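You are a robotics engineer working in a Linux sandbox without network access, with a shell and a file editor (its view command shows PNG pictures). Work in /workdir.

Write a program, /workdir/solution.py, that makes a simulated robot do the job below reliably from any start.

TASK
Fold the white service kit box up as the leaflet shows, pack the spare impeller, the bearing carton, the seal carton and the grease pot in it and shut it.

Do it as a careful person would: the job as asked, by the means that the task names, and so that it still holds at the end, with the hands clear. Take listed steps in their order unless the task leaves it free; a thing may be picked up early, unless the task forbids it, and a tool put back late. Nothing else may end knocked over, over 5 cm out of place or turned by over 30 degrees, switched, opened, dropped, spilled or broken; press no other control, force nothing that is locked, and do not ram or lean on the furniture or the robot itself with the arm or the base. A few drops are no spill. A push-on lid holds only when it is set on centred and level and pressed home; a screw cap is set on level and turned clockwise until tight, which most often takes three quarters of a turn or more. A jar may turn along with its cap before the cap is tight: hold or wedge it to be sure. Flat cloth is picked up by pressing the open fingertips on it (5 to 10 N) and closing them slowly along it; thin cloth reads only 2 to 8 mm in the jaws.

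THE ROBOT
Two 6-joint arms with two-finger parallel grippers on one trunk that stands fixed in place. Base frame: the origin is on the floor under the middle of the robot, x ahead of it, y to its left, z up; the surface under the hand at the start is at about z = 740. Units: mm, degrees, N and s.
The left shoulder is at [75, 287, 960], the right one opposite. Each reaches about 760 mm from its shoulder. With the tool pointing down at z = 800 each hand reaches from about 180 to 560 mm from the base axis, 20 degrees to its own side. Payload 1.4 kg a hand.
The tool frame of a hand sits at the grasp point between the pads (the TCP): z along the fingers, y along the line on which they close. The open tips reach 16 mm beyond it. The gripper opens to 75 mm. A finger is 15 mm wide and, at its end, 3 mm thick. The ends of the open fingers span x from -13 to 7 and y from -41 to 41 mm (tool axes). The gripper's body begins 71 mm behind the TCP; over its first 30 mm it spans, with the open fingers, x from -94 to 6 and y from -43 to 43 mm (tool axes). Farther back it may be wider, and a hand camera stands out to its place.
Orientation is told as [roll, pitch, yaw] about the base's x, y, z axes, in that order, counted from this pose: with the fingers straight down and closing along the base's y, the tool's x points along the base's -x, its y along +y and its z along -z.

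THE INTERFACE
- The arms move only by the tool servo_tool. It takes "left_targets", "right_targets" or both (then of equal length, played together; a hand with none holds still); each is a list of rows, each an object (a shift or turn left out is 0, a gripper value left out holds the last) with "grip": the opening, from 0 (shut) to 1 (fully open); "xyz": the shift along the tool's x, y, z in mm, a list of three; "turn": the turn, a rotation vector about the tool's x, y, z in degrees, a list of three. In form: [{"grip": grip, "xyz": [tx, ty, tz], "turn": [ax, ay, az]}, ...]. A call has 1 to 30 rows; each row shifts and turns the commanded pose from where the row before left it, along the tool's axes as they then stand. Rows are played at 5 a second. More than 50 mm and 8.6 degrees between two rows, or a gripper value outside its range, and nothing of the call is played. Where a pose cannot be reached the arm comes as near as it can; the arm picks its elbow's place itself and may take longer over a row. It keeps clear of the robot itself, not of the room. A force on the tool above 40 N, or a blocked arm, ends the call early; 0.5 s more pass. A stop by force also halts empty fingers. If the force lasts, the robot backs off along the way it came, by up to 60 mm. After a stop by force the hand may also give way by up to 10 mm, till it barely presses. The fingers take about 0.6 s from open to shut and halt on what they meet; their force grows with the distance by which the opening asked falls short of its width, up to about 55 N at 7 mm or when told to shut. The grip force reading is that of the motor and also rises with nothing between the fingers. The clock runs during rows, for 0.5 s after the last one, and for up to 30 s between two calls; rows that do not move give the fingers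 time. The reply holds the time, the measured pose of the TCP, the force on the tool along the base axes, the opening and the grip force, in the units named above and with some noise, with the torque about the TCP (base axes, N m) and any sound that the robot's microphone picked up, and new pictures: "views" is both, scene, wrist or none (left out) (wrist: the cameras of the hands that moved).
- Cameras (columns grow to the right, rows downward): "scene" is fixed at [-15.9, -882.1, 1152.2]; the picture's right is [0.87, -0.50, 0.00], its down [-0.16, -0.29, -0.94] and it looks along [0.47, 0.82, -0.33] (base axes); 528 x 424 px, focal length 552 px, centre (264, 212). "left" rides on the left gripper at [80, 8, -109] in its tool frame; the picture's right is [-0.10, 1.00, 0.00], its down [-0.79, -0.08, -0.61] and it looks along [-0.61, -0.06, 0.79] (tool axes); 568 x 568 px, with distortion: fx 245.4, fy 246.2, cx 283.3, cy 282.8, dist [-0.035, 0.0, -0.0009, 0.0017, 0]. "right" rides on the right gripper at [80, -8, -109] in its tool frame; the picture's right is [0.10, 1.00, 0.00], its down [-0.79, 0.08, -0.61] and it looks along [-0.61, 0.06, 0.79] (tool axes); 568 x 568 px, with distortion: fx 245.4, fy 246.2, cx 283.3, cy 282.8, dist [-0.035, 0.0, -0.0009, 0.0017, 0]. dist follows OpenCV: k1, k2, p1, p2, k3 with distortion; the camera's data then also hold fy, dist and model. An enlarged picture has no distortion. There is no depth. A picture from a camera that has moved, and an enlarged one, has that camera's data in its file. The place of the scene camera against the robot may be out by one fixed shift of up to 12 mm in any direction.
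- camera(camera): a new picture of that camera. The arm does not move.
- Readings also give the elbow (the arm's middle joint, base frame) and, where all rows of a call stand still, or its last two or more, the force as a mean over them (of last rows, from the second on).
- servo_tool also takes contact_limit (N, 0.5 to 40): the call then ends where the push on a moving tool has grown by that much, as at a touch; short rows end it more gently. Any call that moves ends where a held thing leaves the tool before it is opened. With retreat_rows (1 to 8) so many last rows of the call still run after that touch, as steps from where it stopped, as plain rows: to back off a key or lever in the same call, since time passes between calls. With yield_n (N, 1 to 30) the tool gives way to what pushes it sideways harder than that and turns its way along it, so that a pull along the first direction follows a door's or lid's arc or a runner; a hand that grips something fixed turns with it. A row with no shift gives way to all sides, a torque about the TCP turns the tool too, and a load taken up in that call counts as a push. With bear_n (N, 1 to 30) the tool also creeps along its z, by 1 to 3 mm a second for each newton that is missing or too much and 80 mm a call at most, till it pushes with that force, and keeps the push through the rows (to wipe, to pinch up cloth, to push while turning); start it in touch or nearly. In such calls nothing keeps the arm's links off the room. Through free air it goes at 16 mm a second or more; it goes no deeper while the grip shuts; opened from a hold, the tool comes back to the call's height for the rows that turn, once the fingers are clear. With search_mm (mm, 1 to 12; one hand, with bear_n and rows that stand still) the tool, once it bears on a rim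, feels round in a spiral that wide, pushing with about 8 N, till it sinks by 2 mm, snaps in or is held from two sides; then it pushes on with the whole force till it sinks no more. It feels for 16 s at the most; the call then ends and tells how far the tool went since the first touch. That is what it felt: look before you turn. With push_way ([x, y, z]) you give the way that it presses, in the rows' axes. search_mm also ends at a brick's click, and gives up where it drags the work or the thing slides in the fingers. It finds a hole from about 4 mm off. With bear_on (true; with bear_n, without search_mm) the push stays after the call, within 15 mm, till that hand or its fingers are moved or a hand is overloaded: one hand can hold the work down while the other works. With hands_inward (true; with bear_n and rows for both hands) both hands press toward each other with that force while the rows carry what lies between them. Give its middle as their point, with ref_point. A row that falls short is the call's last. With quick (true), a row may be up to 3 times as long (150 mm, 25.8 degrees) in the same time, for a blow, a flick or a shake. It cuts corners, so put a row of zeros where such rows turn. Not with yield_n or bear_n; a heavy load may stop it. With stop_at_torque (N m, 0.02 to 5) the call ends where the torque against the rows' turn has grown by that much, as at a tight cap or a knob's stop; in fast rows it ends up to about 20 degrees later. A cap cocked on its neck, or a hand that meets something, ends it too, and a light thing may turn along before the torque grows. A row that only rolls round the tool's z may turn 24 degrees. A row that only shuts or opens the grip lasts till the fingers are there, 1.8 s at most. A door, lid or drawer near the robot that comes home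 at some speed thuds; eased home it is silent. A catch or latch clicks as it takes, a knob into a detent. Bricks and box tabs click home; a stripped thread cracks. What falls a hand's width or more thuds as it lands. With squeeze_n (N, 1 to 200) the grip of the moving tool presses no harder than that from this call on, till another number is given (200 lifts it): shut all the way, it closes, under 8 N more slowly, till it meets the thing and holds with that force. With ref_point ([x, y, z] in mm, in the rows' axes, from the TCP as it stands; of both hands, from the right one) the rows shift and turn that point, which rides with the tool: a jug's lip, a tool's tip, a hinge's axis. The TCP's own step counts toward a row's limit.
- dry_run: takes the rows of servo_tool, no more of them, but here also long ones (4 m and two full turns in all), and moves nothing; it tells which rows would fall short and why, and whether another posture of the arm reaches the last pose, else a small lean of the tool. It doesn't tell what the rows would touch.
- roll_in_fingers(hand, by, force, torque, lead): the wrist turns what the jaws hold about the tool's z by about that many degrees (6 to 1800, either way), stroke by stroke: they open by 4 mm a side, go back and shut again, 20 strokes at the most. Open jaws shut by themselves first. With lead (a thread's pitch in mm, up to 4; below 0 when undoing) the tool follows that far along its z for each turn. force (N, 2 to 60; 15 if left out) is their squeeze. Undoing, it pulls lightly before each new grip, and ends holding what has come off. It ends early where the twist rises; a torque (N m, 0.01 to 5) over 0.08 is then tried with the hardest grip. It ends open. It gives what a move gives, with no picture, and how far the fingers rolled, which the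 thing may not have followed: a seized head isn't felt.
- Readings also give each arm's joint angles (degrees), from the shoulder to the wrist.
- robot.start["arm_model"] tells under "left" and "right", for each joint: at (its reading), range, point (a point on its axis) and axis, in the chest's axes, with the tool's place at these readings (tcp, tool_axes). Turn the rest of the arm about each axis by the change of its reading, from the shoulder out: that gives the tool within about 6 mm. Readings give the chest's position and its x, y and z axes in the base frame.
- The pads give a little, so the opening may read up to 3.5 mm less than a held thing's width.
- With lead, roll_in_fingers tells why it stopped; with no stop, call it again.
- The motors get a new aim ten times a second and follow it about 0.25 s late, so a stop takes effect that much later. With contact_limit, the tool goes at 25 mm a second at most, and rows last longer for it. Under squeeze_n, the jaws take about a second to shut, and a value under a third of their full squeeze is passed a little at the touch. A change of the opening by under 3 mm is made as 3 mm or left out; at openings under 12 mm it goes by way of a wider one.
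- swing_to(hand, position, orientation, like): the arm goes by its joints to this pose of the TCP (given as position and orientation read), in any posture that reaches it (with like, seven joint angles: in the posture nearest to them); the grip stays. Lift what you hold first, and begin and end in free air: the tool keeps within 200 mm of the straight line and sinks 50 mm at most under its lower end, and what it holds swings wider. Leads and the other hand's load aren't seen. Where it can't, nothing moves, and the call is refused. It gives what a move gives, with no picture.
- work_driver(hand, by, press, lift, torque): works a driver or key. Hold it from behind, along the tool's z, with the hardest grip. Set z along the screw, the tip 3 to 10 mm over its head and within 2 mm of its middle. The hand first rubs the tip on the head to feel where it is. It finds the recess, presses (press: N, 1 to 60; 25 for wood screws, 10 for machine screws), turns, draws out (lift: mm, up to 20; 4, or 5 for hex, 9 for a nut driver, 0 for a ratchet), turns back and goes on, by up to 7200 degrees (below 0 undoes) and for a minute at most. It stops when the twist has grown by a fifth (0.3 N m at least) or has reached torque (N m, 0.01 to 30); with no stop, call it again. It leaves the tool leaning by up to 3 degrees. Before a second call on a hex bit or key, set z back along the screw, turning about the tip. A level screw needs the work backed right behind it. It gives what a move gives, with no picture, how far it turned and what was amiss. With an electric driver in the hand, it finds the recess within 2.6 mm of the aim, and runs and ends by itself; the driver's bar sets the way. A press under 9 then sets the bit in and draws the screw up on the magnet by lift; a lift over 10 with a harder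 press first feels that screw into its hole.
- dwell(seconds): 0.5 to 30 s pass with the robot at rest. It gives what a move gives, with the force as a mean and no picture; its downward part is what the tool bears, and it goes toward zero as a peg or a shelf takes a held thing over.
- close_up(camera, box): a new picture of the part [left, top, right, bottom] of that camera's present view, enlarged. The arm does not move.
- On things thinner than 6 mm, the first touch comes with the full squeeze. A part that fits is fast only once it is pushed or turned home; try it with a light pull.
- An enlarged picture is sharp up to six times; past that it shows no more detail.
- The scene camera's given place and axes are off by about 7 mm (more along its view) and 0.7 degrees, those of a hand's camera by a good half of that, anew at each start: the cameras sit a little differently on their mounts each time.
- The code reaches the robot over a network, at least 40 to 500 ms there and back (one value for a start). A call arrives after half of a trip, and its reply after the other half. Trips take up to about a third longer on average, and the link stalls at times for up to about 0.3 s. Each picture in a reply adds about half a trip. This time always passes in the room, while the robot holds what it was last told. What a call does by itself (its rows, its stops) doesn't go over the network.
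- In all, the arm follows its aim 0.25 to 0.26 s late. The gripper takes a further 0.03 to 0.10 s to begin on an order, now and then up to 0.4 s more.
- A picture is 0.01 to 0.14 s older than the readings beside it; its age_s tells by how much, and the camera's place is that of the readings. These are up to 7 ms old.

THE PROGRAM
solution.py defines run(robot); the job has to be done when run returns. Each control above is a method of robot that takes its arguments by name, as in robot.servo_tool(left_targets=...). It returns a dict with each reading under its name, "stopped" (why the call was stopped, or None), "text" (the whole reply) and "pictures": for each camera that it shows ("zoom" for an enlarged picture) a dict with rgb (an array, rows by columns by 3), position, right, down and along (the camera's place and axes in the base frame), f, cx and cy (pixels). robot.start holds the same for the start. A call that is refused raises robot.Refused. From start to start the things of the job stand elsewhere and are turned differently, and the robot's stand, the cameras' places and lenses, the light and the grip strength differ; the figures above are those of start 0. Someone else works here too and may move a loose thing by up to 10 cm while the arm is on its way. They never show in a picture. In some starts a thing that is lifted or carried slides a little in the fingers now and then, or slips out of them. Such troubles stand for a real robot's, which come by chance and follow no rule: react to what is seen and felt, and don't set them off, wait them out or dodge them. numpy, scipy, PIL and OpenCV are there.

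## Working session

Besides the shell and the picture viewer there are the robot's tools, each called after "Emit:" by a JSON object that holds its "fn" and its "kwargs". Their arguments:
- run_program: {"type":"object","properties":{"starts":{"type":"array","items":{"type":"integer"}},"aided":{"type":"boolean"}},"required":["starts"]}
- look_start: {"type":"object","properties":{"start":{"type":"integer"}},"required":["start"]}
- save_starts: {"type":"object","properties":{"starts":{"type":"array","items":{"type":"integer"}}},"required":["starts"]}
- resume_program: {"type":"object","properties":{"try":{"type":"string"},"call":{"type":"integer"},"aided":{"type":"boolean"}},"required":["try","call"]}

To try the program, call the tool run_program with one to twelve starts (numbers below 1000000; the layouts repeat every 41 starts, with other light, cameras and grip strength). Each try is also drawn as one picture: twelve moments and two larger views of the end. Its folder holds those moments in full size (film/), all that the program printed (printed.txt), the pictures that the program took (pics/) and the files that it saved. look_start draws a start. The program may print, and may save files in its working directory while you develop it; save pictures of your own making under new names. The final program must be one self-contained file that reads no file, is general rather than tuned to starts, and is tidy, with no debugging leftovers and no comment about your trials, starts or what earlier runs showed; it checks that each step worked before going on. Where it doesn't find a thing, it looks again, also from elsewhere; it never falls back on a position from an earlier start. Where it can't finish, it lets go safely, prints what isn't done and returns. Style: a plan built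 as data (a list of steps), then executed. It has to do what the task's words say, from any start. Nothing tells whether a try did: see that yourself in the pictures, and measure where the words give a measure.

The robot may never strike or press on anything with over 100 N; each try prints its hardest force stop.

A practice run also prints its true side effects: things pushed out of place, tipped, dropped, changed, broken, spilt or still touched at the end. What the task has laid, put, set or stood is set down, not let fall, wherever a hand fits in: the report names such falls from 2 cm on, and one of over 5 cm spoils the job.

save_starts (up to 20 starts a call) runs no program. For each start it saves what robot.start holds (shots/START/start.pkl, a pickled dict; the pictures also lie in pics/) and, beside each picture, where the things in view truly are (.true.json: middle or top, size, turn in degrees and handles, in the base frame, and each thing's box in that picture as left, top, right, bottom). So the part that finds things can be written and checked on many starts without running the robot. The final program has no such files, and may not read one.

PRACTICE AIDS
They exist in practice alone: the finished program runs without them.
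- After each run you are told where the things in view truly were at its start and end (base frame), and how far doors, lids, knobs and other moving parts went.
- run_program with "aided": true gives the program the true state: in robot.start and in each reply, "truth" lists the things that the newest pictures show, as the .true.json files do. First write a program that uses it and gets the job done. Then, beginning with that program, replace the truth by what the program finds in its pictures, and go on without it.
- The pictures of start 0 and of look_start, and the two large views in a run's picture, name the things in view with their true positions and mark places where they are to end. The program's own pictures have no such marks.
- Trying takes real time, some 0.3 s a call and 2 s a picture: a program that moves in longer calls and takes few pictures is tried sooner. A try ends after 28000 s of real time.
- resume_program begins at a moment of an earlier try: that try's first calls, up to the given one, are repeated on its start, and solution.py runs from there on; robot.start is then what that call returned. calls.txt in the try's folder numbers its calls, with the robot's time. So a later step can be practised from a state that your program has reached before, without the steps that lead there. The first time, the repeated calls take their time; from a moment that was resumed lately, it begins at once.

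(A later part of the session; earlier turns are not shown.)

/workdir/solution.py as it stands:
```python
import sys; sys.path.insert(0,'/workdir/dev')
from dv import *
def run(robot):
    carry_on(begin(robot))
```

Emit:
{"fn": "run_program", "kwargs": {"starts": [75,78,40,41,43,44,45,46,47,48,49,51], "aided": true}}

```text
start 75: the program ran to its end; ended at 1433 s after 707 calls; force stops 0; side effects: none; picture: runs/090_start75/film.png
truly, at the start (base frame, mm): white service kit box middle [416.0, 52.0, 741.0], turned 143.0 degrees; spare impeller middle [481.0, 323.0, 749.0], turned -33.0 degrees; white service kit box inside top [415.0, 51.0, 743.0], turned 143.0 degrees; bearing carton middle [214.0, 363.0, 748.0], turned -23.0 degrees; seal carton middle [358.0, -358.0, 749.0], turned 157.0 degrees; grease pot middle [567.0, -391.0, 749.0], turned 20.0 degrees; white service kit box right front ear middle [388.0, 216.0, 741.0], turned to -0.0 degrees (shut 90.0, open 0.0); white service kit box right side middle [319.0, 126.0, 741.0], turned to 0.0 degrees (shut 90.0, open 0.0); white service kit box lid middle [283.0, -122.0, 741.0], turned to 0.0 degrees (shut 90.0, open 0.0); white service kit box left lid wing middle [370.0, -193.0, 741.0], turned to 0.0 degrees (shut 90.0, open 0.0); white service kit box back wall middle [348.0, -37.0, 741.0], turned to -0.0 degrees (shut 90.0, open 0.0); white service kit box lid flap middle [221.0, -204.0, 741.0], turned to 0.0 degrees (shut 90.0, open 0.0); white service kit box front wall middle [485.0, 141.0, 741.0], turned to -0.0 degrees (shut 90.0, open 0.0); white service kit box right lid wing middle [192.0, -57.0, 741.0], turned to 0.0 degrees (shut 90.0, open 0.0); white service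 kit box wall top middle [502.0, 164.0, 741.0], turned to -0.0 degrees (shut 90.0, open 0.0); white service kit box left back ear middle [445.0, -111.0, 741.0], turned to 0.0 degrees (shut 90.0, open 0.0)
truly, at the end (base frame, mm): white service kit box middle [382.0, 28.0, 741.0], turned -170.0 degrees; spare impeller middle [413.0, 70.0, 752.0], turned 122.0 degrees; white service kit box inside top [382.0, 27.0, 743.0], turned -170.0 degrees; bearing carton middle [324.0, 59.0, 751.0], turned -170.0 degrees; white service kit box wall top middle [367.0, 111.0, 793.0], turned to 78.9 degrees (shut 90.0, open 0.0); white service kit box front wall middle [366.0, 114.0, 767.0], turned to 89.6 degrees (shut 90.0, open 0.0); white service kit box inner wall middle [368.0, 107.0, 769.0], turned to 100.2 degrees (shut 90.0, open 0.0); white service kit box lid flap middle [369.0, 102.0, 767.0], turned to 85.7 degrees (shut 90.0, open 0.0); white service kit box right back ear middle [330.0, -66.0, 767.0], turned to 89.7 degrees (shut 90.0, open 0.0); white service kit box lid middle [383.0, 22.0, 790.0], turned to 94.1 degrees (shut 90.0, open 0.0); white service kit box back wall middle [397.0, -58.0, 767.0], turned to 87.6 degrees (shut 90.0, open 0.0); white service kit box right side middle [287.0, 11.0, 767.0], turned to 89.6 degrees (shut 90.0, open 0.0); white service kit box right lid wing middle [292.0, 8.0, 770.0], turned to 89.3 degrees (shut 90.0, open 0.0); white service kit box left side middle [477.0, 46.0, 767.0], turned to 90.0 degrees (shut 90.0, open 0.0); white service kit box left lid wing middle [474.0, 41.0, 770.0], turned to 88.6 degrees (shut 90.0, open 0.0); white service kit box left back ear middle [464.0, -42.0, 767.0], turned to 89.5 degrees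 (shut 90.0, open 0.0)
truly, parts that move: white service kit box right front ear turns from 90 (shut) to 0 (open) degrees: -0 at the start, -14.5 to 154.8 on the way, 89.9 at the end; white service kit box right side turns from 90 (shut) to 0 (open) degrees: 0 at the start, 0 to 141.6 on the way, 89.6 at the end; white service kit box lid turns from 90 (shut) to 0 (open) degrees: 0 at the start, -0.6 to 94.1 on the way, 94.1 at the end; white service kit box left lid wing turns from 90 (shut) to 0 (open) degrees: 0 at the start, -0.7 to 152.5 on the way, 88.6 at the end; white service kit box back wall turns from 90 (shut) to 0 (open) degrees: -0 at the start, -0.9 to 90.5 on the way, 87.6 at the end; white service kit box lid flap turns from 90 (shut) to 0 (open) degrees: 0 at the start, -21.4 to 99 on the way, 85.7 at the end; white service kit box front wall turns from 90 (shut) to 0 (open) degrees: -0 at the start, -0.1 to 91.6 on the way, 89.6 at the end; white service kit box right lid wing turns from 90 (shut) to 0 (open) degrees: 0 at the start, 0 to 153.6 on the way, 89.3 at the end

start 78: the program ran to its end; ended at 1510 s after 726 calls; force stops 0; side effects: none; picture: runs/090_start78/film.png
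truly, at the start (base frame, mm): white service kit box middle [316.0, 30.0, 741.0], turned -170.0 degrees; spare impeller middle [550.0, 205.0, 749.0], turned -5.0 degrees; white service kit box inside top [316.0, 28.0, 743.0], turned -170.0 degrees; bearing carton middle [312.0, 330.0, 748.0], turned -105.0 degrees; seal carton middle [378.0, -448.0, 749.0], turned 116.0 degrees; grease pot middle [247.0, -363.0, 749.0], turned 135.0 degrees; white service kit box back wall middle [335.0, -81.0, 741.0], turned to -0.0 degrees (shut 90.0, open 0.0); white service kit box lid middle [353.0, -186.0, 741.0], turned to 0.0 degrees (shut 90.0, open 0.0); white service kit box right back ear middle [215.0, -102.0, 741.0], turned to 0.0 degrees (shut 90.0, open 0.0); white service kit box right lid wing middle [244.0, -209.0, 741.0], turned to 0.0 degrees (shut 90.0, open 0.0); white service kit box left lid wing middle [464.0, -170.0, 741.0], turned to 0.0 degrees (shut 90.0, open 0.0); white service kit box left back ear middle [455.0, -59.0, 741.0], turned to 0.0 degrees (shut 90.0, open 0.0); white service kit box lid flap middle [371.0, -287.0, 741.0], turned to 0.0 degrees (shut 90.0, open 0.0); white service kit box right side middle [195.0, 9.0, 741.0], turned to 0.0 degrees (shut 90.0, open 0.0); white service kit box front wall middle [296.0, 140.0, 741.0], turned to -0.0 degrees (shut 90.0, open 0.0); white service kit box wall top middle [291.0, 169.0, 741.0], turned to -0.0 degrees (shut 90.0, open 0.0)
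truly, at the end (base frame, mm): white service kit box middle [396.0, 36.0, 741.0], turned -170.0 degrees; white service kit box wall top middle [381.0, 118.0, 793.0], turned to 83.7 degrees (shut 90.0, open 0.0); white service kit box front wall middle [380.0, 121.0, 767.0], turned to 89.5 degrees (shut 90.0, open 0.0); white service kit box inner wall middle [381.0, 115.0, 768.0], turned to 95.6 degrees (shut 90.0, open 0.0); white service kit box right back ear middle [344.0, -58.0, 767.0], turned to 89.7 degrees (shut 90.0, open 0.0); white service kit box lid middle [397.0, 29.0, 789.0], turned to 94.7 degrees (shut 90.0, open 0.0); white service kit box back wall middle [411.0, -50.0, 767.0], turned to 87.7 degrees (shut 90.0, open 0.0); white service kit box right side middle [301.0, 19.0, 767.0], turned to 89.7 degrees (shut 90.0, open 0.0); white service kit box right lid wing middle [306.0, 15.0, 769.0], turned to 88.8 degrees (shut 90.0, open 0.0); white service kit box left side middle [491.0, 53.0, 767.0], turned to 90.0 degrees (shut 90.0, open 0.0); white service kit box left lid wing middle [487.0, 48.0, 769.0], turned to 89.1 degrees (shut 90.0, open 0.0)
truly, parts that move: white service kit box back wall turns from 90 (shut) to 0 (open) degrees: -0 at the start, -1.5 to 90.5 on the way, 87.7 at the end; white service kit box lid turns from 90 (shut) to 0 (open) degrees: 0 at the start, -0.6 to 94.7 on the way, 94.7 at the end; white service kit box right back ear turns from 90 (shut) to 0 (open) degrees: 0 at the start, -19.2 to 155.1 on the way, 89.7 at the end; white service kit box right lid wing turns from 90 (shut) to 0 (open) degrees: 0 at the start, 0 to 152.4 on the way, 88.8 at the end; white service kit box left lid wing turns from 90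 (shut) to 0 (open) degrees: 0 at the start, 0 to 153.6 on the way, 89.1 at the end; white service kit box left back ear turns from 90 (shut) to 0 (open) degrees: 0 at the start, -14.5 to 154.8 on the way, 89.5 at the end; white service kit box lid flap turns from 90 (shut) to 0 (open) degrees: 0 at the start, -21.4 to 101.2 on the way, 85 at the end; white service kit box right side turns from 90 (shut) to 0 (open) degrees: 0 at the start, 0 to 143.2 on the way, 89.7 at the end

start 40: the program ran to its end; ended at 1735 s after 709 calls; force stops 0; side effects: none; picture: runs/090_start40/film.png
truly, at the start (base frame, mm): white service kit box middle [410.0, -64.0, 741.0], turned 168.0 degrees; spare impeller middle [517.0, 247.0, 749.0], turned -115.0 degrees; white service kit box inside top [410.0, -66.0, 743.0], turned 168.0 degrees; bearing carton middle [467.0, 384.0, 748.0], turned -166.0 degrees; seal carton middle [350.0, -466.0, 749.0], turned 15.0 degrees; grease pot middle [638.0, -470.0, 749.0], turned 127.0 degrees; white service kit box right lid wing middle [254.0, -258.0, 741.0], turned to 0.0 degrees (shut 90.0, open 0.0); white service kit box lid middle [364.0, -279.0, 741.0], turned to 0.0 degrees (shut 90.0, open 0.0); white service kit box back wall middle [386.0, -174.0, 741.0], turned to -0.0 degrees (shut 90.0, open 0.0); white service kit box right back ear middle [267.0, -148.0, 741.0], turned to 0.0 degrees (shut 90.0, open 0.0); white service kit box lid flap middle [342.0, -379.0, 741.0], turned to 0.0 degrees (shut 90.0, open 0.0); white service kit box left lid wing middle [472.0, -306.0, 741.0], turned to 0.0 degrees (shut 90.0, open 0.0); white service kit box left back ear middle [506.0, -199.0, 741.0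], turned to 0.0 degrees (shut 90.0, open 0.0); white service kit box right side middle [291.0, -39.0, 741.0], turned to 0.0 degrees (shut 90.0, open 0.0); white service kit box left side middle [530.0, -90.0, 741.0], turned to 0.0 degrees (shut 90.0, open 0.0); white service kit box front wall middle [434.0, 45.0, 741.0], turned to -0.0 degrees (shut 90.0, open 0.0)
truly, at the end (base frame, mm): white service kit box middle [364.0, 44.0, 741.0], turned -169.0 degrees; white service kit box wall top middle [348.0, 126.0, 793.0], turned to 81.6 degrees (shut 90.0, open 0.0); white service kit box front wall middle [347.0, 130.0, 767.0], turned to 89.5 degrees (shut 90.0, open 0.0); white service kit box inner wall middle [348.0, 123.0, 768.0], turned to 97.5 degrees (shut 90.0, open 0.0); white service kit box lid flap middle [349.0, 118.0, 766.0], turned to 85.6 degrees (shut 90.0, open 0.0); white service kit box right back ear middle [314.0, -51.0, 767.0], turned to 89.7 degrees (shut 90.0, open 0.0); white service kit box lid middle [366.0, 37.0, 790.0], turned to 94.2 degrees (shut 90.0, open 0.0); white service kit box back wall middle [381.0, -42.0, 767.0], turned to 87.6 degrees (shut 90.0, open 0.0); white service kit box right side middle [269.0, 25.0, 767.0], turned to 89.6 degrees (shut 90.0, open 0.0); white service kit box right lid wing middle [275.0, 22.0, 770.0], turned to 89.3 degrees (shut 90.0, open 0.0); white service kit box left side middle [459.0, 64.0, 767.0], turned to 89.6 degrees (shut 90.0, open 0.0); white service kit box left lid wing middle [455.0, 58.0, 770.0], turned to 89.2 degrees (shut 90.0, open 0.0)
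truly, parts that move: white service kit box right lid wing turns from 90 (shut) to 0 (open) degrees: 0 at the start, 0 to 153.1 on the way, 89.3 at the end; white service kit box lid turns from 90 (shut) to 0 (open) degrees: 0 at the start, -0.8 to 94.2 on the way, 94.2 at the end; white service kit box back wall turns from 90 (shut) to 0 (open) degrees: -0 at the start, -1.4 to 90.5 on the way, 87.6 at the end; white service kit box right back ear turns from 90 (shut) to 0 (open) degrees: 0 at the start, -20 to 155.2 on the way, 89.7 at the end; white service kit box lid flap turns from 90 (shut) to 0 (open) degrees: 0 at the start, -20.3 to 98.3 on the way, 85.6 at the end; white service kit box left lid wing turns from 90 (shut) to 0 (open) degrees: 0 at the start, -0.1 to 153.4 on the way, 89.2 at the end; white service kit box left back ear turns from 90 (shut) to 0 (open) degrees: 0 at the start, -27.3 to 144.6 on the way, 89.4 at the end; white service kit box right side turns from 90 (shut) to 0 (open) degrees: 0 at the start, 0 to 143.4 on the way, 89.6 at the end

start 41: the program ran to its end; ended at 1415 s after 723 calls; force stops 0; side effects: none; picture: runs/090_start41/film.png
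truly, at the start (base frame, mm): white service kit box middle [428.0, 18.0, 741.0], turned -175.0 degrees; spare impeller middle [639.0, 179.0, 749.0], turned 109.0 degrees; white service kit box inside top [428.0, 16.0, 743.0], turned -175.0 degrees; bearing carton middle [424.0, 270.0, 748.0], turned -92.0 degrees; seal carton middle [508.0, -498.0, 749.0], turned -111.0 degrees; grease pot middle [302.0, -366.0, 749.0], turned -155.0 degrees; white service kit box right lid wing middle [334.0, -213.0, 741.0], turned to 0.0 degrees (shut 90.0, open 0.0); white service kit box right back ear middle [315.0, -104.0, 741.0], turned to 0.0 degrees (shut 90.0, open 0.0); white service kit box lid middle [446.0, -201.0, 741.0], turned to 0.0 degrees (shut 90.0, open 0.0); white service kit box back wall middle [437.0, -94.0, 741.0], turned to -0.0 degrees (shut 90.0, open 0.0); white service kit box lid flap middle [454.0, -303.0, 741.0], turned to 0.0 degrees (shut 90.0, open 0.0); white service kit box right side middle [306.0, 8.0, 741.0], turned to 0.0 degrees (shut 90.0, open 0.0); white service kit box left lid wing middle [557.0, -195.0, 741.0], turned to 0.0 degrees (shut 90.0, open 0.0); white service kit box left back ear middle [558.0, -84.0, 741.0], turned to 0.0 degrees (shut 90.0, open 0.0); white service kit box left side middle [550.0, 28.0, 741.0], turned to 0.0 degrees (shut 90.0, open 0.0); white service kit box inner wall middle [414.0, 187.0, 741.0], turned to -0.0 degrees (shut 90.0, open 0.0)
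truly, at the end (base frame, mm): white service kit box middle [388.0, 35.0, 741.0], turned -175.0 degrees; white service kit box wall top middle [381.0, 118.0, 793.0], turned to 78.1 degrees (shut 90.0, open 0.0); white service kit box front wall middle [380.0, 121.0, 767.0], turned to 89.6 degrees (shut 90.0, open 0.0); white service kit box inner wall middle [381.0, 114.0, 769.0], turned to 100.9 degrees (shut 90.0, open 0.0); white service kit box right back ear middle [327.0, -54.0, 767.0], turned to 89.5 degrees (shut 90.0, open 0.0); white service kit box right side middle [291.0, 27.0, 767.0], turned to 89.7 degrees (shut 90.0, open 0.0); white service kit box lid middle [388.0, 28.0, 789.0], turned to 94.7 degrees (shut 90.0, open 0.0); white service kit box back wall middle [395.0, -52.0, 767.0], turned to 87.6 degrees (shut 90.0, open 0.0); white service kit box right lid wing middle [296.0, 23.0, 769.0], turned to 88.2 degrees (shut 90.0, open 0.0); white service kit box left side middle [484.0, 43.0, 767.0], turned to 89.8 degrees (shut 90.0, open 0.0); white service kit box left lid wing middle [480.0, 38.0, 769.0], turned to 89.0 degrees (shut 90.0, open 0.0)
truly, parts that move: white service kit box right lid wing turns from 90 (shut) to 0 (open) degrees: 0 at the start, 0 to 152.2 on the way, 88.2 at the end; white service kit box right back ear turns from 90 (shut) to 0 (open) degrees: 0 at the start, -14 to 155.3 on the way, 89.5 at the end; white service kit box lid turns from 90 (shut) to 0 (open) degrees: 0 at the start, -0.6 to 94.7 on the way, 94.7 at the end; white service kit box back wall turns from 90 (shut) to 0 (open) degrees: -0 at the start, -1.1 to 90.5 on the way, 87.6 at the end; white service kit box lid flap turns from 90 (shut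) to 0 (open) degrees: 0 at the start, -15.3 to 99.5 on the way, 85.1 at the end; white service kit box right side turns from 90 (shut) to 0 (open) degrees: 0 at the start, 0 to 141.4 on the way, 89.7 at the end; white service kit box left lid wing turns from 90 (shut) to 0 (open) degrees: 0 at the start, 0 to 154 on the way, 89 at the end; white service kit box left back ear turns from 90 (shut) to 0 (open) degrees: 0 at the start, -21.7 to 154.5 on the way, 89.5 at the end

start 43: the program ran to its end; ended at 1309 s after 652 calls; force stops 0; side effects: none; picture: runs/090_start43/film.png
truly, at the start (base frame, mm): white service kit box middle [347.0, -36.0, 741.0], turned -4.0 degrees; spare impeller middle [278.0, 384.0, 749.0], turned 178.0 degrees; white service kit box inside top [348.0, -34.0, 743.0], turned -4.0 degrees; bearing carton middle [529.0, 403.0, 748.0], turned 71.0 degrees; seal carton middle [370.0, -483.0, 749.0], turned 127.0 degrees; grease pot middle [576.0, -304.0, 749.0], turned -108.0 degrees; white service kit box left back ear middle [234.0, 84.0, 741.0], turned to 0.0 degrees (shut 90.0, open 0.0); white service kit box back wall middle [355.0, 76.0, 741.0], turned to -0.0 degrees (shut 90.0, open 0.0); white service kit box left lid wing middle [251.0, 194.0, 741.0], turned to 0.0 degrees (shut 90.0, open 0.0); white service kit box left side middle [226.0, -28.0, 741.0], turned to 0.0 degrees (shut 90.0, open 0.0); white service kit box lid middle [363.0, 183.0, 741.0], turned to 0.0 degrees (shut 90.0, open 0.0); white service kit box wall top middle [338.0, -177.0, 741.0], turned to -0.0 degrees (shut 90.0, open 0.0); white service kit box front wall middle [340.0, -148.0, 741.0], turned to -0.0 degrees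 (shut 90.0, open 0.0); white service kit box inner wall middle [336.0, -205.0, 741.0], turned to -0.0 degrees (shut 90.0, open 0.0); white service kit box left front ear middle [218.0, -140.0, 741.0], turned to -0.0 degrees (shut 90.0, open 0.0); white service kit box right back ear middle [477.0, 67.0, 741.0], turned to 0.0 degrees (shut 90.0, open 0.0)
truly, at the end (base frame, mm): white service kit box middle [392.0, -34.0, 741.0], turned -3.0 degrees; white service kit box wall top middle [387.0, -117.0, 793.0], turned to 78.7 degrees (shut 90.0, open 0.0); white service kit box front wall middle [386.0, -120.0, 767.0], turned to 89.6 degrees (shut 90.0, open 0.0); white service kit box inner wall middle [387.0, -113.0, 769.0], turned to 100.3 degrees (shut 90.0, open 0.0); white service kit box lid flap middle [387.0, -109.0, 770.0], turned to 86.8 degrees (shut 90.0, open 0.0); white service kit box left back ear middle [328.0, 53.0, 767.0], turned to 89.7 degrees (shut 90.0, open 0.0); white service kit box back wall middle [397.0, 54.0, 767.0], turned to 87.5 degrees (shut 90.0, open 0.0); white service kit box left side middle [295.0, -28.0, 767.0], turned to 89.3 degrees (shut 90.0, open 0.0); white service kit box left lid wing middle [300.0, -24.0, 772.0], turned to 89.1 degrees (shut 90.0, open 0.0); white service kit box lid middle [392.0, -27.0, 792.0], turned to 93.0 degrees (shut 90.0, open 0.0); white service kit box right lid wing middle [484.0, -35.0, 772.0], turned to 88.9 degrees (shut 90.0, open 0.0); white service kit box right side middle [488.0, -40.0, 767.0], turned to 89.3 degrees (shut 90.0, open 0.0)
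truly, parts that move: white service kit box left back ear turns from 90 (shut) to 0 (open) degrees: 0 at the start, -17.7 to 154.9 on the way, 89.7 at the end; white service kit box back wall turns from 90 (shut) to 0 (open) degrees: -0 at the start, -0.9 to 90.5 on the way, 87.5 at the end; white service kit box left lid wing turns from 90 (shut) to 0 (open) degrees: 0 at the start, 0 to 153.1 on the way, 89.1 at the end; white service kit box left side turns from 90 (shut) to 0 (open) degrees: 0 at the start, 0 to 142.6 on the way, 89.3 at the end; white service kit box lid turns from 90 (shut) to 0 (open) degrees: 0 at the start, -0.6 to 93 on the way, 93 at the end; white service kit box wall top turns from 90 (shut) to 0 (open) degrees: -0 at the start, -0.1 to 97.2 on the way, 78.7 at the end; white service kit box front wall turns from 90 (shut) to 0 (open) degrees: -0 at the start, -0.1 to 91.7 on the way, 89.6 at the end; white service kit box inner wall turns from 90 (shut) to 0 (open) degrees: -0 at the start, -0 to 112.7 on the way, 100.3 at the end

start 44: the program ran to its end; ended at 1535 s after 753 calls; force stops 1, the hardest at 40 N; side effects: none; picture: runs/090_start44/film.png
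truly, at the start (base frame, mm): white service kit box middle [457.0, 82.0, 741.0], turned 128.0 degrees; spare impeller middle [501.0, 423.0, 749.0], turned -58.0 degrees; white service kit box inside top [456.0, 81.0, 743.0], turned 128.0 degrees; bearing carton middle [406.0, 441.0, 748.0], turned 98.0 degrees; seal carton middle [560.0, -317.0, 749.0], turned -85.0 degrees; grease pot middle [629.0, -109.0, 749.0], turned -165.0 degrees; white service kit box right side middle [382.0, 178.0, 741.0], turned to 0.0 degrees (shut 90.0, open 0.0); white service kit box right back ear middle [294.0, 109.0, 741.0], turned to 0.0 degrees (shut 90.0, open 0.0); white service kit box right front ear middle [470.0, 247.0, 741.0], turned to -0.0 degrees (shut 90.0, open 0.0); white service kit box right lid wing middle [213.0, 32.0, 741.0], turned to 0.0 degrees (shut 90.0, open 0.0); white service kit box back wall middle [369.0, 13.0, 741.0], turned to -0.0 degrees (shut 90.0, open 0.0); white service kit box front wall middle [546.0, 151.0, 741.0], turned to -0.0 degrees (shut 90.0, open 0.0); white service kit box wall top middle [568.0, 169.0, 741.0], turned to -0.0 degrees (shut 90.0, open 0.0); white service kit box inner wall middle [591.0, 186.0, 741.0], turned to -0.0 degrees (shut 90.0, open 0.0); white service kit box lid middle [285.0, -53.0, 741.0], turned to -0.0 degrees (shut 90.0, open 0.0); white service kit box left lid wing middle [351.0, -144.0, 741.0], turned to 0.0 degrees (shut 90.0, open 0.0)
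truly, at the end (base frame, mm): white service kit box middle [379.0, 40.0, 741.0], turned -173.0 degrees; white service kit box wall top middle [370.0, 123.0, 793.0], turned to 80.4 degrees (shut 90.0, open 0.0); white service kit box front wall middle [369.0, 126.0, 767.0], turned to 89.5 degrees (shut 90.0, open 0.0); white service kit box inner wall middle [370.0, 119.0, 769.0], turned to 98.9 degrees (shut 90.0, open 0.0); white service kit box right back ear middle [321.0, -51.0, 767.0], turned to 89.7 degrees (shut 90.0, open 0.0); white service kit box lid middle [380.0, 33.0, 789.0], turned to 94.7 degrees (shut 90.0, open 0.0); white service kit box right side middle [283.0, 28.0, 767.0], turned to 89.7 degrees (shut 90.0, open 0.0); white service kit box right lid wing middle [288.0, 24.0, 769.0], turned to 89.1 degrees (shut 90.0, open 0.0); white service kit box back wall middle [390.0, -47.0, 767.0], turned to 87.7 degrees (shut 90.0, open 0.0); white service kit box left side middle [475.0, 51.0, 767.0], turned to 89.7 degrees (shut 90.0, open 0.0); white service kit box left lid wing middle [472.0, 46.0, 769.0], turned to 89.3 degrees (shut 90.0, open 0.0)
truly, parts that move: white service kit box right side turns from 90 (shut) to 0 (open) degrees: 0 at the start, 0 to 141.6 on the way, 89.7 at the end; white service kit box right back ear turns from 90 (shut) to 0 (open) degrees: 0 at the start, -14.4 to 154.6 on the way, 89.7 at the end; white service kit box right front ear turns from 90 (shut) to 0 (open) degrees: -0 at the start, -14.5 to 154.3 on the way, 89.9 at the end; white service kit box right lid wing turns from 90 (shut) to 0 (open) degrees: 0 at the start, 0 to 152.9 on the way, 89.1 at the end; white service kit box back wall turns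 from 90 (shut) to 0 (open) degrees: -0 at the start, -1.1 to 90.5 on the way, 87.7 at the end; white service kit box front wall turns from 90 (shut) to 0 (open) degrees: -0 at the start, -0.1 to 90.7 on the way, 89.5 at the end; white service kit box wall top turns from 90 (shut) to 0 (open) degrees: -0 at the start, -1.6 to 97.2 on the way, 80.4 at the end; white service kit box inner wall turns from 90 (shut) to 0 (open) degrees: -0 at the start, -1.1 to 112.9 on the way, 98.9 at the end

start 45: the program ran to its end; ended at 1714 s after 705 calls; force stops 0; side effects: none; picture: runs/090_start45/film.png
truly, at the start (base frame, mm): white service kit box middle [507.0, 16.0, 741.0], turned -21.0 degrees; spare impeller middle [630.0, 475.0, 749.0], turned -54.0 degrees; white service kit box inside top [508.0, 17.0, 743.0], turned -21.0 degrees; bearing carton middle [444.0, 458.0, 748.0], turned -119.0 degrees; seal carton middle [395.0, -246.0, 749.0], turned 52.0 degrees; grease pot middle [479.0, -410.0, 749.0], turned 37.0 degrees; white service kit box left front ear middle [353.0, -46.0, 741.0], turned to -0.0 degrees (shut 90.0, open 0.0); white service kit box inner wall middle [447.0, -143.0, 741.0], turned to -0.0 degrees (shut 90.0, open 0.0); white service kit box wall top middle [457.0, -116.0, 741.0], turned to -0.0 degrees (shut 90.0, open 0.0); white service kit box front wall middle [467.0, -89.0, 741.0], turned to -0.0 degrees (shut 90.0, open 0.0); white service kit box left side middle [393.0, 59.0, 741.0], turned to 0.0 degrees (shut 90.0, open 0.0); white service kit box left back ear middle [433.0, 163.0, 741.0], turned to 0.0 degrees (shut 90.0, open 0.0); white service kit box left lid wing middle [482.0, 263.0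, 741.0], turned to 0.0 degrees (shut 90.0, open 0.0); white service kit box right front ear middle [581.0, -133.0, 741.0], turned to -0.0 degrees (shut 90.0, open 0.0); white service kit box back wall middle [547.0, 120.0, 741.0], turned to -0.0 degrees (shut 90.0, open 0.0); white service kit box right side middle [622.0, -28.0, 741.0], turned to 0.0 degrees (shut 90.0, open 0.0)
truly, at the end (base frame, mm): white service kit box middle [404.0, -40.0, 741.0], turned -5.0 degrees; white service kit box wall top middle [397.0, -123.0, 793.0], turned to 79.5 degrees (shut 90.0, open 0.0); white service kit box front wall middle [396.0, -127.0, 767.0], turned to 89.5 degrees (shut 90.0, open 0.0); white service kit box inner wall middle [397.0, -120.0, 769.0], turned to 99.6 degrees (shut 90.0, open 0.0); white service kit box left side middle [307.0, -32.0, 767.0], turned to 89.6 degrees (shut 90.0, open 0.0); white service kit box left lid wing middle [312.0, -28.0, 770.0], turned to 89.5 degrees (shut 90.0, open 0.0); white service kit box lid middle [404.0, -33.0, 790.0], turned to 94.1 degrees (shut 90.0, open 0.0); white service kit box back wall middle [411.0, 47.0, 767.0], turned to 87.6 degrees (shut 90.0, open 0.0); white service kit box right lid wing middle [496.0, -44.0, 770.0], turned to 89.3 degrees (shut 90.0, open 0.0); white service kit box right side middle [500.0, -49.0, 767.0], turned to 89.6 degrees (shut 90.0, open 0.0)
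truly, parts that move: white service kit box left front ear turns from 90 (shut) to 0 (open) degrees: -0 at the start, -2.2 to 155.5 on the way, 89.6 at the end; white service kit box inner wall turns from 90 (shut) to 0 (open) degrees: -0 at the start, -0 to 112.8 on the way, 99.6 at the end; white service kit box wall top turns from 90 (shut) to 0 (open) degrees: -0 at the start, -0.1 to 96.4 on the way, 79.5 at the end; white service kit box front wall turns from 90 (shut) to 0 (open) degrees: -0 at the start, -0.1 to 93.8 on the way, 89.5 at the end; white service kit box left side turns from 90 (shut) to 0 (open) degrees: 0 at the start, -0.2 to 135.5 on the way, 89.6 at the end; white service kit box left back ear turns from 90 (shut) to 0 (open) degrees: 0 at the start, -2.2 to 154.6 on the way, 89.7 at the end; white service kit box left lid wing turns from 90 (shut) to 0 (open) degrees: 0 at the start, 0 to 153.7 on the way, 89.5 at the end; white service kit box right front ear turns from 90 (shut) to 0 (open) degrees: -0 at the start, -5.1 to 149 on the way, 89.6 at the end

start 46: the program ran to its end; ended at 1505 s after 711 calls; force stops 0; side effects: none; picture: runs/090_start46/film.png
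truly, at the start (base frame, mm): white service kit box middle [434.0, -55.0, 741.0], turned -179.0 degrees; spare impeller middle [476.0, 215.0, 749.0], turned -116.0 degrees; white service kit box inside top [434.0, -57.0, 743.0], turned -179.0 degrees; bearing carton middle [301.0, 314.0, 748.0], turned -122.0 degrees; seal carton middle [235.0, -425.0, 749.0], turned -24.0 degrees; grease pot middle [529.0, -462.0, 749.0], turned -80.0 degrees; white service kit box right lid wing middle [325.0, -279.0, 741.0], turned to 0.0 degrees (shut 90.0, open 0.0); white service kit box right front ear middle [311.0, 56.0, 741.0], turned to -0.0 degrees (shut 90.0, open 0.0); white service kit box lid middle [437.0, -275.0, 741.0], turned to 0.0 degrees (shut 90.0, open 0.0); white service kit box right back ear middle [314.0, -169.0, 741.0], turned to 0.0 degrees (shut 90.0, open 0.0); white service kit box wall top middle [433.0, 86.0, 741.0], turned to -0.0 degrees (shut 90.0, open 0.0); white service kit box front wall middle [433.0, 57.0, 741.0], turned to -0.0 degrees (shut 90.0, open 0.0); white service kit box inner wall middle [432.0, 114.0, 741.0], turned to -0.0 degrees (shut 90.0, open 0.0); white service kit box back wall middle [436.0, -168.0, 741.0], turned to -0.0 degrees (shut 90.0, open 0.0); white service kit box lid flap middle [438.0, -377.0, 741.0], turned to 0.0 degrees (shut 90.0, open 0.0); white service kit box right side middle [312.0, -57.0, 741.0], turned to 0.0 degrees (shut 90.0, open 0.0)
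truly, at the end (base frame, mm): white service kit box middle [389.0, 34.0, 741.0], turned -169.0 degrees; spare impeller middle [421.0, 77.0, 752.0], turned 174.0 degrees; white service kit box inside top [390.0, 32.0, 743.0], turned -169.0 degrees; bearing carton middle [335.0, 60.0, 751.0], turned 11.0 degrees; seal carton middle [348.0, 1.0, 752.0], turned 12.0 degrees; white service kit box wall top middle [373.0, 116.0, 793.0], turned to 83.4 degrees (shut 90.0, open 0.0); white service kit box front wall middle [372.0, 119.0, 767.0], turned to 89.5 degrees (shut 90.0, open 0.0); white service kit box inner wall middle [374.0, 112.0, 768.0], turned to 96.1 degrees (shut 90.0, open 0.0); white service kit box lid flap middle [374.0, 108.0, 765.0], turned to 84.7 degrees (shut 90.0, open 0.0); white service kit box right back ear middle [339.0, -61.0, 767.0], turned to 89.6 degrees (shut 90.0, open 0.0); white service kit box lid middle [391.0, 27.0, 789.0], turned to 94.7 degrees (shut 90.0, open 0.0); white service kit box right side middle [295.0, 15.0, 767.0], turned to 89.7 degrees (shut 90.0, open 0.0); white service kit box right lid wing middle [299.0, 11.0, 769.0], turned to 88.0 degrees (shut 90.0, open 0.0); white service kit box back wall middle [407.0, -52.0, 767.0], turned to 87.6 degrees (shut 90.0, open 0.0); white service kit box left side middle [484.0, 53.0, 767.0], turned to 90.3 degrees (shut 90.0, open 0.0); white service kit box left lid wing middle [481.0, 48.0, 769.0], turned to 89.2 degrees (shut 90.0, open 0.0)
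truly, parts that move: white service kit box right lid wing turns from 90 (shut) to 0 (open) degrees: 0 at the start, 0 to 150.5 on the way, 88 at the end; white service kit box right front ear turns from 90 (shut) to 0 (open) degrees: -0 at the start, -24.4 to 156 on the way, 89.9 at the end; white service kit box lid turns from 90 (shut) to 0 (open) degrees: 0 at the start, -1 to 94.7 on the way, 94.7 at the end; white service kit box right back ear turns from 90 (shut) to 0 (open) degrees: 0 at the start, -24.4 to 155.4 on the way, 89.6 at the end; white service kit box wall top turns from 90 (shut) to 0 (open) degrees: -0 at the start, -0.1 to 97.8 on the way, 83.4 at the end; white service kit box front wall turns from 90 (shut) to 0 (open) degrees: -0 at the start, -0.1 to 90.9 on the way, 89.5 at the end; white service kit box inner wall turns from 90 (shut) to 0 (open) degrees: -0 at the start, -0 to 113.2 on the way, 96.1 at the end; white service kit box back wall turns from 90 (shut) to 0 (open) degrees: -0 at the start, -1.5 to 90.5 on the way, 87.6 at the end

start 47: the program ran to its end; ended at 1449 s after 698 calls; force stops 0; side effects: none; picture: runs/090_start47/film.png
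truly, at the start (base frame, mm): white service kit box middle [405.0, 146.0, 741.0], turned 161.0 degrees; spare impeller middle [472.0, 438.0, 749.0], turned -32.0 degrees; white service kit box inside top [405.0, 145.0, 743.0], turned 161.0 degrees; bearing carton middle [662.0, 286.0, 748.0], turned 91.0 degrees; seal carton middle [286.0, -243.0, 749.0], turned 90.0 degrees; grease pot middle [435.0, -305.0, 749.0], turned 11.0 degrees; white service kit box lid middle [333.0, -61.0, 741.0], turned to 0.0 degrees (shut 90.0, open 0.0); white service kit box lid flap middle [299.0, -157.0, 741.0], turned to 0.0 degrees (shut 90.0, open 0.0); white service kit box right lid wing middle [227.0, -27.0, 741.0], turned to 0.0 degrees (shut 90.0, open 0.0); white service kit box left lid wing middle [438.0, -101.0, 741.0], turned to 0.0 degrees (shut 90.0, open 0.0); white service kit box back wall middle [368.0, 40.0, 741.0], turned to -0.0 degrees (shut 90.0, open 0.0); white service kit box right side middle [290.0, 187.0, 741.0], turned to 0.0 degrees (shut 90.0, open 0.0); white service kit box right back ear middle [253.0, 81.0, 741.0], turned to 0.0 degrees (shut 90.0, open 0.0); white service kit box left back ear middle [484.0, 1.0, 741.0], turned to 0.0 degrees (shut 90.0, open 0.0); white service kit box right front ear middle [327.0, 293.0, 741.0], turned to -0.0 degrees (shut 90.0, open 0.0); white service kit box front wall middle [442.0, 252.0, 741.0], turned to -0.0 degrees (shut 90.0, open 0.0)
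truly, at the end (base frame, mm): white service kit box middle [389.0, 51.0, 741.0], turned -168.0 degrees; spare impeller middle [420.0, 89.0, 752.0], turned -82.0 degrees; white service kit box inside top [390.0, 49.0, 743.0], turned -168.0 degrees; bearing carton middle [333.0, 76.0, 751.0], turned 13.0 degrees; white service kit box wall top middle [372.0, 133.0, 793.0], turned to 83.0 degrees (shut 90.0, open 0.0); white service kit box front wall middle [372.0, 136.0, 767.0], turned to 89.5 degrees (shut 90.0, open 0.0); white service kit box inner wall middle [373.0, 129.0, 768.0], turned to 96.2 degrees (shut 90.0, open 0.0); white service kit box lid flap middle [374.0, 125.0, 769.0], turned to 86.5 degrees (shut 90.0, open 0.0); white service kit box right back ear middle [339.0, -44.0, 767.0], turned to 89.6 degrees (shut 90.0, open 0.0); white service kit box lid middle [391.0, 44.0, 791.0], turned to 93.3 degrees (shut 90.0, open 0.0); white service kit box right side middle [294.0, 31.0, 767.0], turned to 89.4 degrees (shut 90.0, open 0.0); white service kit box right lid wing middle [300.0, 28.0, 771.0], turned to 89.3 degrees (shut 90.0, open 0.0); white service kit box back wall middle [407.0, -35.0, 767.0], turned to 87.6 degrees (shut 90.0, open 0.0); white service kit box left lid wing middle [480.0, 66.0, 771.0], turned to 88.8 degrees (shut 90.0, open 0.0); white service kit box left side middle [484.0, 71.0, 767.0], turned to 90.1 degrees (shut 90.0, open 0.0); white service kit box left back ear middle [473.0, -17.0, 767.0], turned to 89.5 degrees (shut 90.0, open 0.0)
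truly, parts that move: white service kit box lid turns from 90 (shut) to 0 (open) degrees: 0 at the start, -1 to 93.3 on the way, 93.3 at the end; white service kit box lid flap turns from 90 (shut) to 0 (open) degrees: 0 at the start, -21.6 to 105.4 on the way, 86.5 at the end; white service kit box right lid wing turns from 90 (shut) to 0 (open) degrees: 0 at the start, 0 to 153.8 on the way, 89.3 at the end; white service kit box left lid wing turns from 90 (shut) to 0 (open) degrees: 0 at the start, -0.8 to 153.5 on the way, 88.8 at the end; white service kit box back wall turns from 90 (shut) to 0 (open) degrees: -0 at the start, -0.4 to 90.5 on the way, 87.6 at the end; white service kit box right side turns from 90 (shut) to 0 (open) degrees: 0 at the start, 0 to 142.5 on the way, 89.4 at the end; white service kit box right back ear turns from 90 (shut) to 0 (open) degrees: 0 at the start, -17.5 to 154.9 on the way, 89.6 at the end; white service kit box left back ear turns from 90 (shut) to 0 (open) degrees: 0 at the start, -71.1 to 150.3 on the way, 89.5 at the end

start 48: the program ran to its end; ended at 1541 s after 727 calls; force stops 1, the hardest at 40 N; side effects: none; picture: runs/090_start48/film.png
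truly, at the start (base frame, mm): white service kit box middle [400.0, 70.0, 741.0], turned -151.0 degrees; spare impeller middle [371.0, 379.0, 749.0], turned -92.0 degrees; white service kit box inside top [401.0, 69.0, 743.0], turned -151.0 degrees; bearing carton middle [685.0, 239.0, 748.0], turned 65.0 degrees; seal carton middle [596.0, -380.0, 749.0], turned -174.0 degrees; grease pot middle [580.0, -478.0, 749.0], turned -51.0 degrees; white service kit box front wall middle [345.0, 168.0, 741.0], turned to -0.0 degrees (shut 90.0, open 0.0); white service kit box wall top middle [331.0, 193.0, 741.0], turned to -0.0 degrees (shut 90.0, open 0.0); white service kit box inner wall middle [317.0, 218.0, 741.0], turned to -0.0 degrees (shut 90.0, open 0.0); white service kit box right front ear middle [238.0, 108.0, 741.0], turned to -0.0 degrees (shut 90.0, open 0.0); white service kit box right side middle [293.0, 10.0, 741.0], turned to 0.0 degrees (shut 90.0, open 0.0); white service kit box left front ear middle [451.0, 228.0, 741.0], turned to -0.0 degrees (shut 90.0, open 0.0); white service kit box left side middle [506.0, 130.0, 741.0], turned to 0.0 degrees (shut 90.0, open 0.0); white service kit box back wall middle [455.0, -28.0, 741.0], turned to -0.0 degrees (shut 90.0, open 0.0); white service kit box right back ear middle [348.0, -87.0, 741.0], turned to 0.0 degrees (shut 90.0, open 0.0); white service kit box left back ear middle [561.0, 33.0, 741.0], turned to 0.0 degrees (shut 90.0, open 0.0)
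truly, at the end (base frame, mm): white service kit box middle [390.0, 37.0, 741.0], turned -168.0 degrees; spare impeller middle [420.0, 75.0, 752.0], turned 66.0 degrees; white service kit box inside top [391.0, 35.0, 743.0], turned -168.0 degrees; bearing carton middle [332.0, 61.0, 751.0], turned 13.0 degrees; white service kit box wall top middle [373.0, 118.0, 793.0], turned to 80.1 degrees (shut 90.0, open 0.0); white service kit box front wall middle [372.0, 122.0, 767.0], turned to 89.5 degrees (shut 90.0, open 0.0); white service kit box inner wall middle [373.0, 115.0, 769.0], turned to 99.1 degrees (shut 90.0, open 0.0); white service kit box lid flap middle [374.0, 110.0, 766.0], turned to 85.6 degrees (shut 90.0, open 0.0); white service kit box right back ear middle [341.0, -59.0, 767.0], turned to 89.7 degrees (shut 90.0, open 0.0); white service kit box lid middle [392.0, 30.0, 790.0], turned to 94.1 degrees (shut 90.0, open 0.0); white service kit box back wall middle [409.0, -49.0, 767.0], turned to 87.6 degrees (shut 90.0, open 0.0); white service kit box right side middle [296.0, 16.0, 767.0], turned to 89.6 degrees (shut 90.0, open 0.0); white service kit box right lid wing middle [301.0, 13.0, 770.0], turned to 89.0 degrees (shut 90.0, open 0.0); white service kit box left side middle [484.0, 57.0, 767.0], turned to 90.3 degrees (shut 90.0, open 0.0); white service kit box left lid wing middle [481.0, 52.0, 770.0], turned to 89.0 degrees (shut 90.0, open 0.0); white service kit box left back ear middle [474.0, -31.0, 767.0], turned to 89.5 degrees (shut 90.0, open 0.0)
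truly, parts that move: white service kit box front wall turns from 90 (shut) to 0 (open) degrees: -0 at the start, -0.1 to 90.8 on the way, 89.5 at the end; white service kit box wall top turns from 90 (shut) to 0 (open) degrees: -0 at the start, -0.3 to 97.4 on the way, 80.1 at the end; white service kit box inner wall turns from 90 (shut) to 0 (open) degrees: -0 at the start, -0 to 111.2 on the way, 99.1 at the end; white service kit box right front ear turns from 90 (shut) to 0 (open) degrees: -0 at the start, -27.9 to 154.1 on the way, 89.6 at the end; white service kit box right side turns from 90 (shut) to 0 (open) degrees: 0 at the start, 0 to 146.7 on the way, 89.6 at the end; white service kit box left front ear turns from 90 (shut) to 0 (open) degrees: -0 at the start, -20.4 to 142.8 on the way, 89.6 at the end; white service kit box left side turns from 90 (shut) to 0 (open) degrees: 0 at the start, -0.1 to 143.6 on the way, 90.3 at the end; white service kit box back wall turns from 90 (shut) to 0 (open) degrees: -0 at the start, -0.7 to 90.5 on the way, 87.6 at the end

start 49: the program ran to its end; ended at 1374 s after 675 calls; force stops 0; side effects: none; picture: runs/090_start49/film.png
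truly, at the start (base frame, mm): white service kit box middle [479.0, 188.0, 741.0], turned -178.0 degrees; spare impeller middle [293.0, 406.0, 749.0], turned -26.0 degrees; white service kit box inside top [479.0, 187.0, 743.0], turned -178.0 degrees; bearing carton middle [635.0, 452.0, 748.0], turned 75.0 degrees; seal carton middle [363.0, -293.0, 749.0], turned 83.0 degrees; grease pot middle [584.0, -229.0, 749.0], turned -80.0 degrees; white service kit box right front ear middle [352.0, 295.0, 741.0], turned to -0.0 degrees (shut 90.0, open 0.0); white service kit box right side middle [357.0, 183.0, 741.0], turned to 0.0 degrees (shut 90.0, open 0.0); white service kit box right lid wing middle [377.0, -39.0, 741.0], turned to 0.0 degrees (shut 90.0, open 0.0); white service kit box right back ear middle [362.0, 71.0, 741.0], turned to 0.0 degrees (shut 90.0, open 0.0); white service kit box front wall middle [474.0, 300.0, 741.0], turned to -0.0 degrees (shut 90.0, open 0.0); white service kit box wall top middle [473.0, 329.0, 741.0], turned to -0.0 degrees (shut 90.0, open 0.0); white service kit box inner wall middle [472.0, 358.0, 741.0], turned to -0.0 degrees (shut 90.0, open 0.0); white service kit box lid middle [488.0, -31.0, 741.0], turned to 0.0 degrees (shut 90.0, open 0.0); white service kit box back wall middle [484.0, 76.0, 741.0], turned to -0.0 degrees (shut 90.0, open 0.0); white service kit box lid flap middle [493.0, -133.0, 741.0], turned to 0.0 degrees (shut 90.0, open 0.0)
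truly, at the end (base frame, mm): white service kit box middle [378.0, 36.0, 741.0], turned -166.0 degrees; white service kit box wall top middle [359.0, 117.0, 793.0], turned to 82.8 degrees (shut 90.0, open 0.0); white service kit box front wall middle [358.0, 120.0, 767.0], turned to 89.5 degrees (shut 90.0, open 0.0); white service kit box inner wall middle [360.0, 113.0, 768.0], turned to 96.3 degrees (shut 90.0, open 0.0); white service kit box lid flap middle [361.0, 109.0, 766.0], turned to 85.5 degrees (shut 90.0, open 0.0); white service kit box right back ear middle [332.0, -61.0, 767.0], turned to 89.6 degrees (shut 90.0, open 0.0); white service kit box lid middle [380.0, 29.0, 790.0], turned to 94.2 degrees (shut 90.0, open 0.0); white service kit box back wall middle [399.0, -50.0, 767.0], turned to 87.6 degrees (shut 90.0, open 0.0); white service kit box right side middle [284.0, 13.0, 767.0], turned to 89.6 degrees (shut 90.0, open 0.0); white service kit box right lid wing middle [290.0, 10.0, 770.0], turned to 88.8 degrees (shut 90.0, open 0.0); white service kit box left side middle [472.0, 58.0, 767.0], turned to 89.9 degrees (shut 90.0, open 0.0)
truly, parts that move: white service kit box right front ear turns from 90 (shut) to 0 (open) degrees: -0 at the start, -18.1 to 155 on the way, 89.9 at the end; white service kit box right side turns from 90 (shut) to 0 (open) degrees: 0 at the start, 0 to 142.8 on the way, 89.6 at the end; white service kit box right lid wing turns from 90 (shut) to 0 (open) degrees: 0 at the start, 0 to 152.4 on the way, 88.8 at the end; white service kit box right back ear turns from 90 (shut) to 0 (open) degrees: 0 at the start, -18.1 to 154 on the way, 89.6 at the end; white service kit box front wall turns from 90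 (shut) to 0 (open) degrees: -0 at the start, -0.1 to 90.7 on the way, 89.5 at the end; white service kit box wall top turns from 90 (shut) to 0 (open) degrees: -0 at the start, -0.2 to 97.3 on the way, 82.8 at the end; white service kit box inner wall turns from 90 (shut) to 0 (open) degrees: -0 at the start, -0 to 114 on the way, 96.3 at the end; white service kit box lid turns from 90 (shut) to 0 (open) degrees: 0 at the start, -0.8 to 94.2 on the way, 94.2 at the end

start 51: the program ran to its end; ended at 1734 s after 729 calls; force stops 2, the hardest at 40 N; side effects: none; picture: runs/090_start51/film.png
truly, at the start (base frame, mm): white service kit box middle [537.0, 98.0, 741.0], turned -170.0 degrees; spare impeller middle [498.0, 389.0, 749.0], turned -104.0 degrees; white service kit box inside top [537.0, 96.0, 743.0], turned -170.0 degrees; bearing carton middle [607.0, 359.0, 748.0], turned 131.0 degrees; seal carton middle [410.0, -272.0, 749.0], turned 172.0 degrees; grease pot middle [481.0, -371.0, 749.0], turned -26.0 degrees; white service kit box right front ear middle [397.0, 188.0, 741.0], turned to -0.0 degrees (shut 90.0, open 0.0); white service kit box right side middle [416.0, 77.0, 741.0], turned to 0.0 degrees (shut 90.0, open 0.0); white service kit box right back ear middle [436.0, -33.0, 741.0], turned to 0.0 degrees (shut 90.0, open 0.0); white service kit box right lid wing middle [464.0, -141.0, 741.0], turned to 0.0 degrees (shut 90.0, open 0.0); white service kit box front wall middle [518.0, 208.0, 741.0], turned to -0.0 degrees (shut 90.0, open 0.0); white service kit box wall top middle [513.0, 237.0, 741.0], turned to -0.0 degrees (shut 90.0, open 0.0); white service kit box inner wall middle [508.0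, 265.0, 741.0], turned to -0.0 degrees (shut 90.0, open 0.0); white service kit box back wall middle [556.0, -13.0, 741.0], turned to -0.0 degrees (shut 90.0, open 0.0); white service kit box lid middle [574.0, -118.0, 741.0], turned to 0.0 degrees (shut 90.0, open 0.0); white service kit box left front ear middle [638.0, 229.0, 741.0], turned to -0.0 degrees (shut 90.0, open 0.0)
truly, at the end (base frame, mm): white service kit box middle [382.0, 39.0, 741.0], turned -168.0 degrees; white service kit box wall top middle [364.0, 121.0, 793.0], turned to 82.5 degrees (shut 90.0, open 0.0); white service kit box front wall middle [363.0, 124.0, 767.0], turned to 89.5 degrees (shut 90.0, open 0.0); white service kit box inner wall middle [365.0, 117.0, 768.0], turned to 96.6 degrees (shut 90.0, open 0.0); white service kit box lid flap middle [366.0, 112.0, 765.0], turned to 85.1 degrees (shut 90.0, open 0.0); white service kit box right back ear middle [333.0, -57.0, 767.0], turned to 89.7 degrees (shut 90.0, open 0.0); white service kit box lid middle [384.0, 32.0, 789.0], turned to 94.7 degrees (shut 90.0, open 0.0); white service kit box right side middle [288.0, 18.0, 767.0], turned to 89.7 degrees (shut 90.0, open 0.0); white service kit box back wall middle [401.0, -47.0, 767.0], turned to 87.7 degrees (shut 90.0, open 0.0); white service kit box right lid wing middle [293.0, 15.0, 769.0], turned to 89.3 degrees (shut 90.0, open 0.0); white service kit box left side middle [476.0, 60.0, 767.0], turned to 89.7 degrees (shut 90.0, open 0.0); white service kit box left lid wing middle [473.0, 54.0, 769.0], turned to 89.2 degrees (shut 90.0, open 0.0)
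truly, parts that move: white service kit box right front ear turns from 90 (shut) to 0 (open) degrees: -0 at the start, -13.4 to 154.7 on the way, 89.6 at the end; white service kit box right side turns from 90 (shut) to 0 (open) degrees: 0 at the start, 0 to 141 on the way, 89.7 at the end; white service kit box right back ear turns from 90 (shut) to 0 (open) degrees: 0 at the start, -13.3 to 154.9 on the way, 89.7 at the end; white service kit box right lid wing turns from 90 (shut) to 0 (open) degrees: 0 at the start, 0 to 153.7 on the way, 89.3 at the end; white service kit box front wall turns from 90 (shut) to 0 (open) degrees: -0 at the start, -0.1 to 92.2 on the way, 89.5 at the end; white service kit box wall top turns from 90 (shut) to 0 (open) degrees: -0 at the start, -0.1 to 97.3 on the way, 82.5 at the end; white service kit box inner wall turns from 90 (shut) to 0 (open) degrees: -0 at the start, -0 to 113.6 on the way, 96.6 at the end; white service kit box back wall turns from 90 (shut) to 0 (open) degrees: -0 at the start, -1.1 to 90.5 on the way, 87.7 at the end
```

```bash
cd /workdir; cp dev/core.py solution.py; cp -r src dev/src_ctx14b; python3 dev/tr 090 300; for d in runs/090_*; do tail -1 $d/log.txt | tr '\n' ' '; done; echo; grep -h "SEEN" runs/090_*/log.txt | awk '{print $4}' | sort | uniq -c | head -12 | tr '\n' ' '
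```

```text
== 090_start40
== 090_start41
 #179 fold left side up: ODD204 None ['left hand out of reach, approache 204:a move fell short ODD205 None ['left hand out of reach, approache ODD206 None ['right hand out of reach, approach ODD207 None ['left hand out of reach, approache 213[LS=85]
== 090_start43
== 090_start44
 #392 roll front wall into its slots: ODD400 stopped in row 5 (left hand): the force  400:stopped in row 5 (left hand): forc 411[FW=15 IW=0 LS=86 RS=84] 462[FW=90 IW=98/88 LS=89 RS=89]
== 090_start45
== 090_start46
 #43 lift right side: 78:grease pot is not in fingers 84[RS=0] 116[RS=10]
== 090_start47
 #226 fold left front ear in: 238[LBE=-37/-2 LFE=-37/-3] 247:card is not flat in fingers 256[LBE=-37/-1 LFE=-29/-3 LS=82] 274[LBE=-37/-1 LFE=90/93 LS=87]
== 090_start48
 #339 roll front wall into its slots: ODD347 stopped in row 5 (left hand): the force  347:stopped in row 5 (left hand): forc 358[FW=15 IW=-0 LS=83 RS=87] 397[FW=90 IW=99 LS=89 RS=89]
== 090_start49
== 090_start51
 #347 roll front wall into its slots: ODD355 stopped in row 5 (left hand): the force  355:stopped in row 5 (left hand): forc 366[FW=15 IW=0 LS=84 RS=84] ODD374 stopped in row 5 (left hand): the force  374:stopped in row 5 (left hand): forc 385[FW=15 IW=0 LS=83 RS=84] 419[FW=90 IW=95/98 LS=90 RS=89]
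== 090_start75
== 090_start78
END 709 1724.2 END 723 1410.8 END 652 1302.8 END 753 1524.6 END 705 1700.0 END 711 1504.1 END 698 1448.4 END 727 1540.0 END 675 1365.5 END 729 1724.3 END 707 1432.5 END 726 1505.3 
      1 s0.24       4 s0.70       2 s0.71       5 s0.72       3 s0.73       4 s0.74       5 s0.75       7 s0.76      12 s0.77      19 s0.78      32 s0.79      31 s0.80 
```

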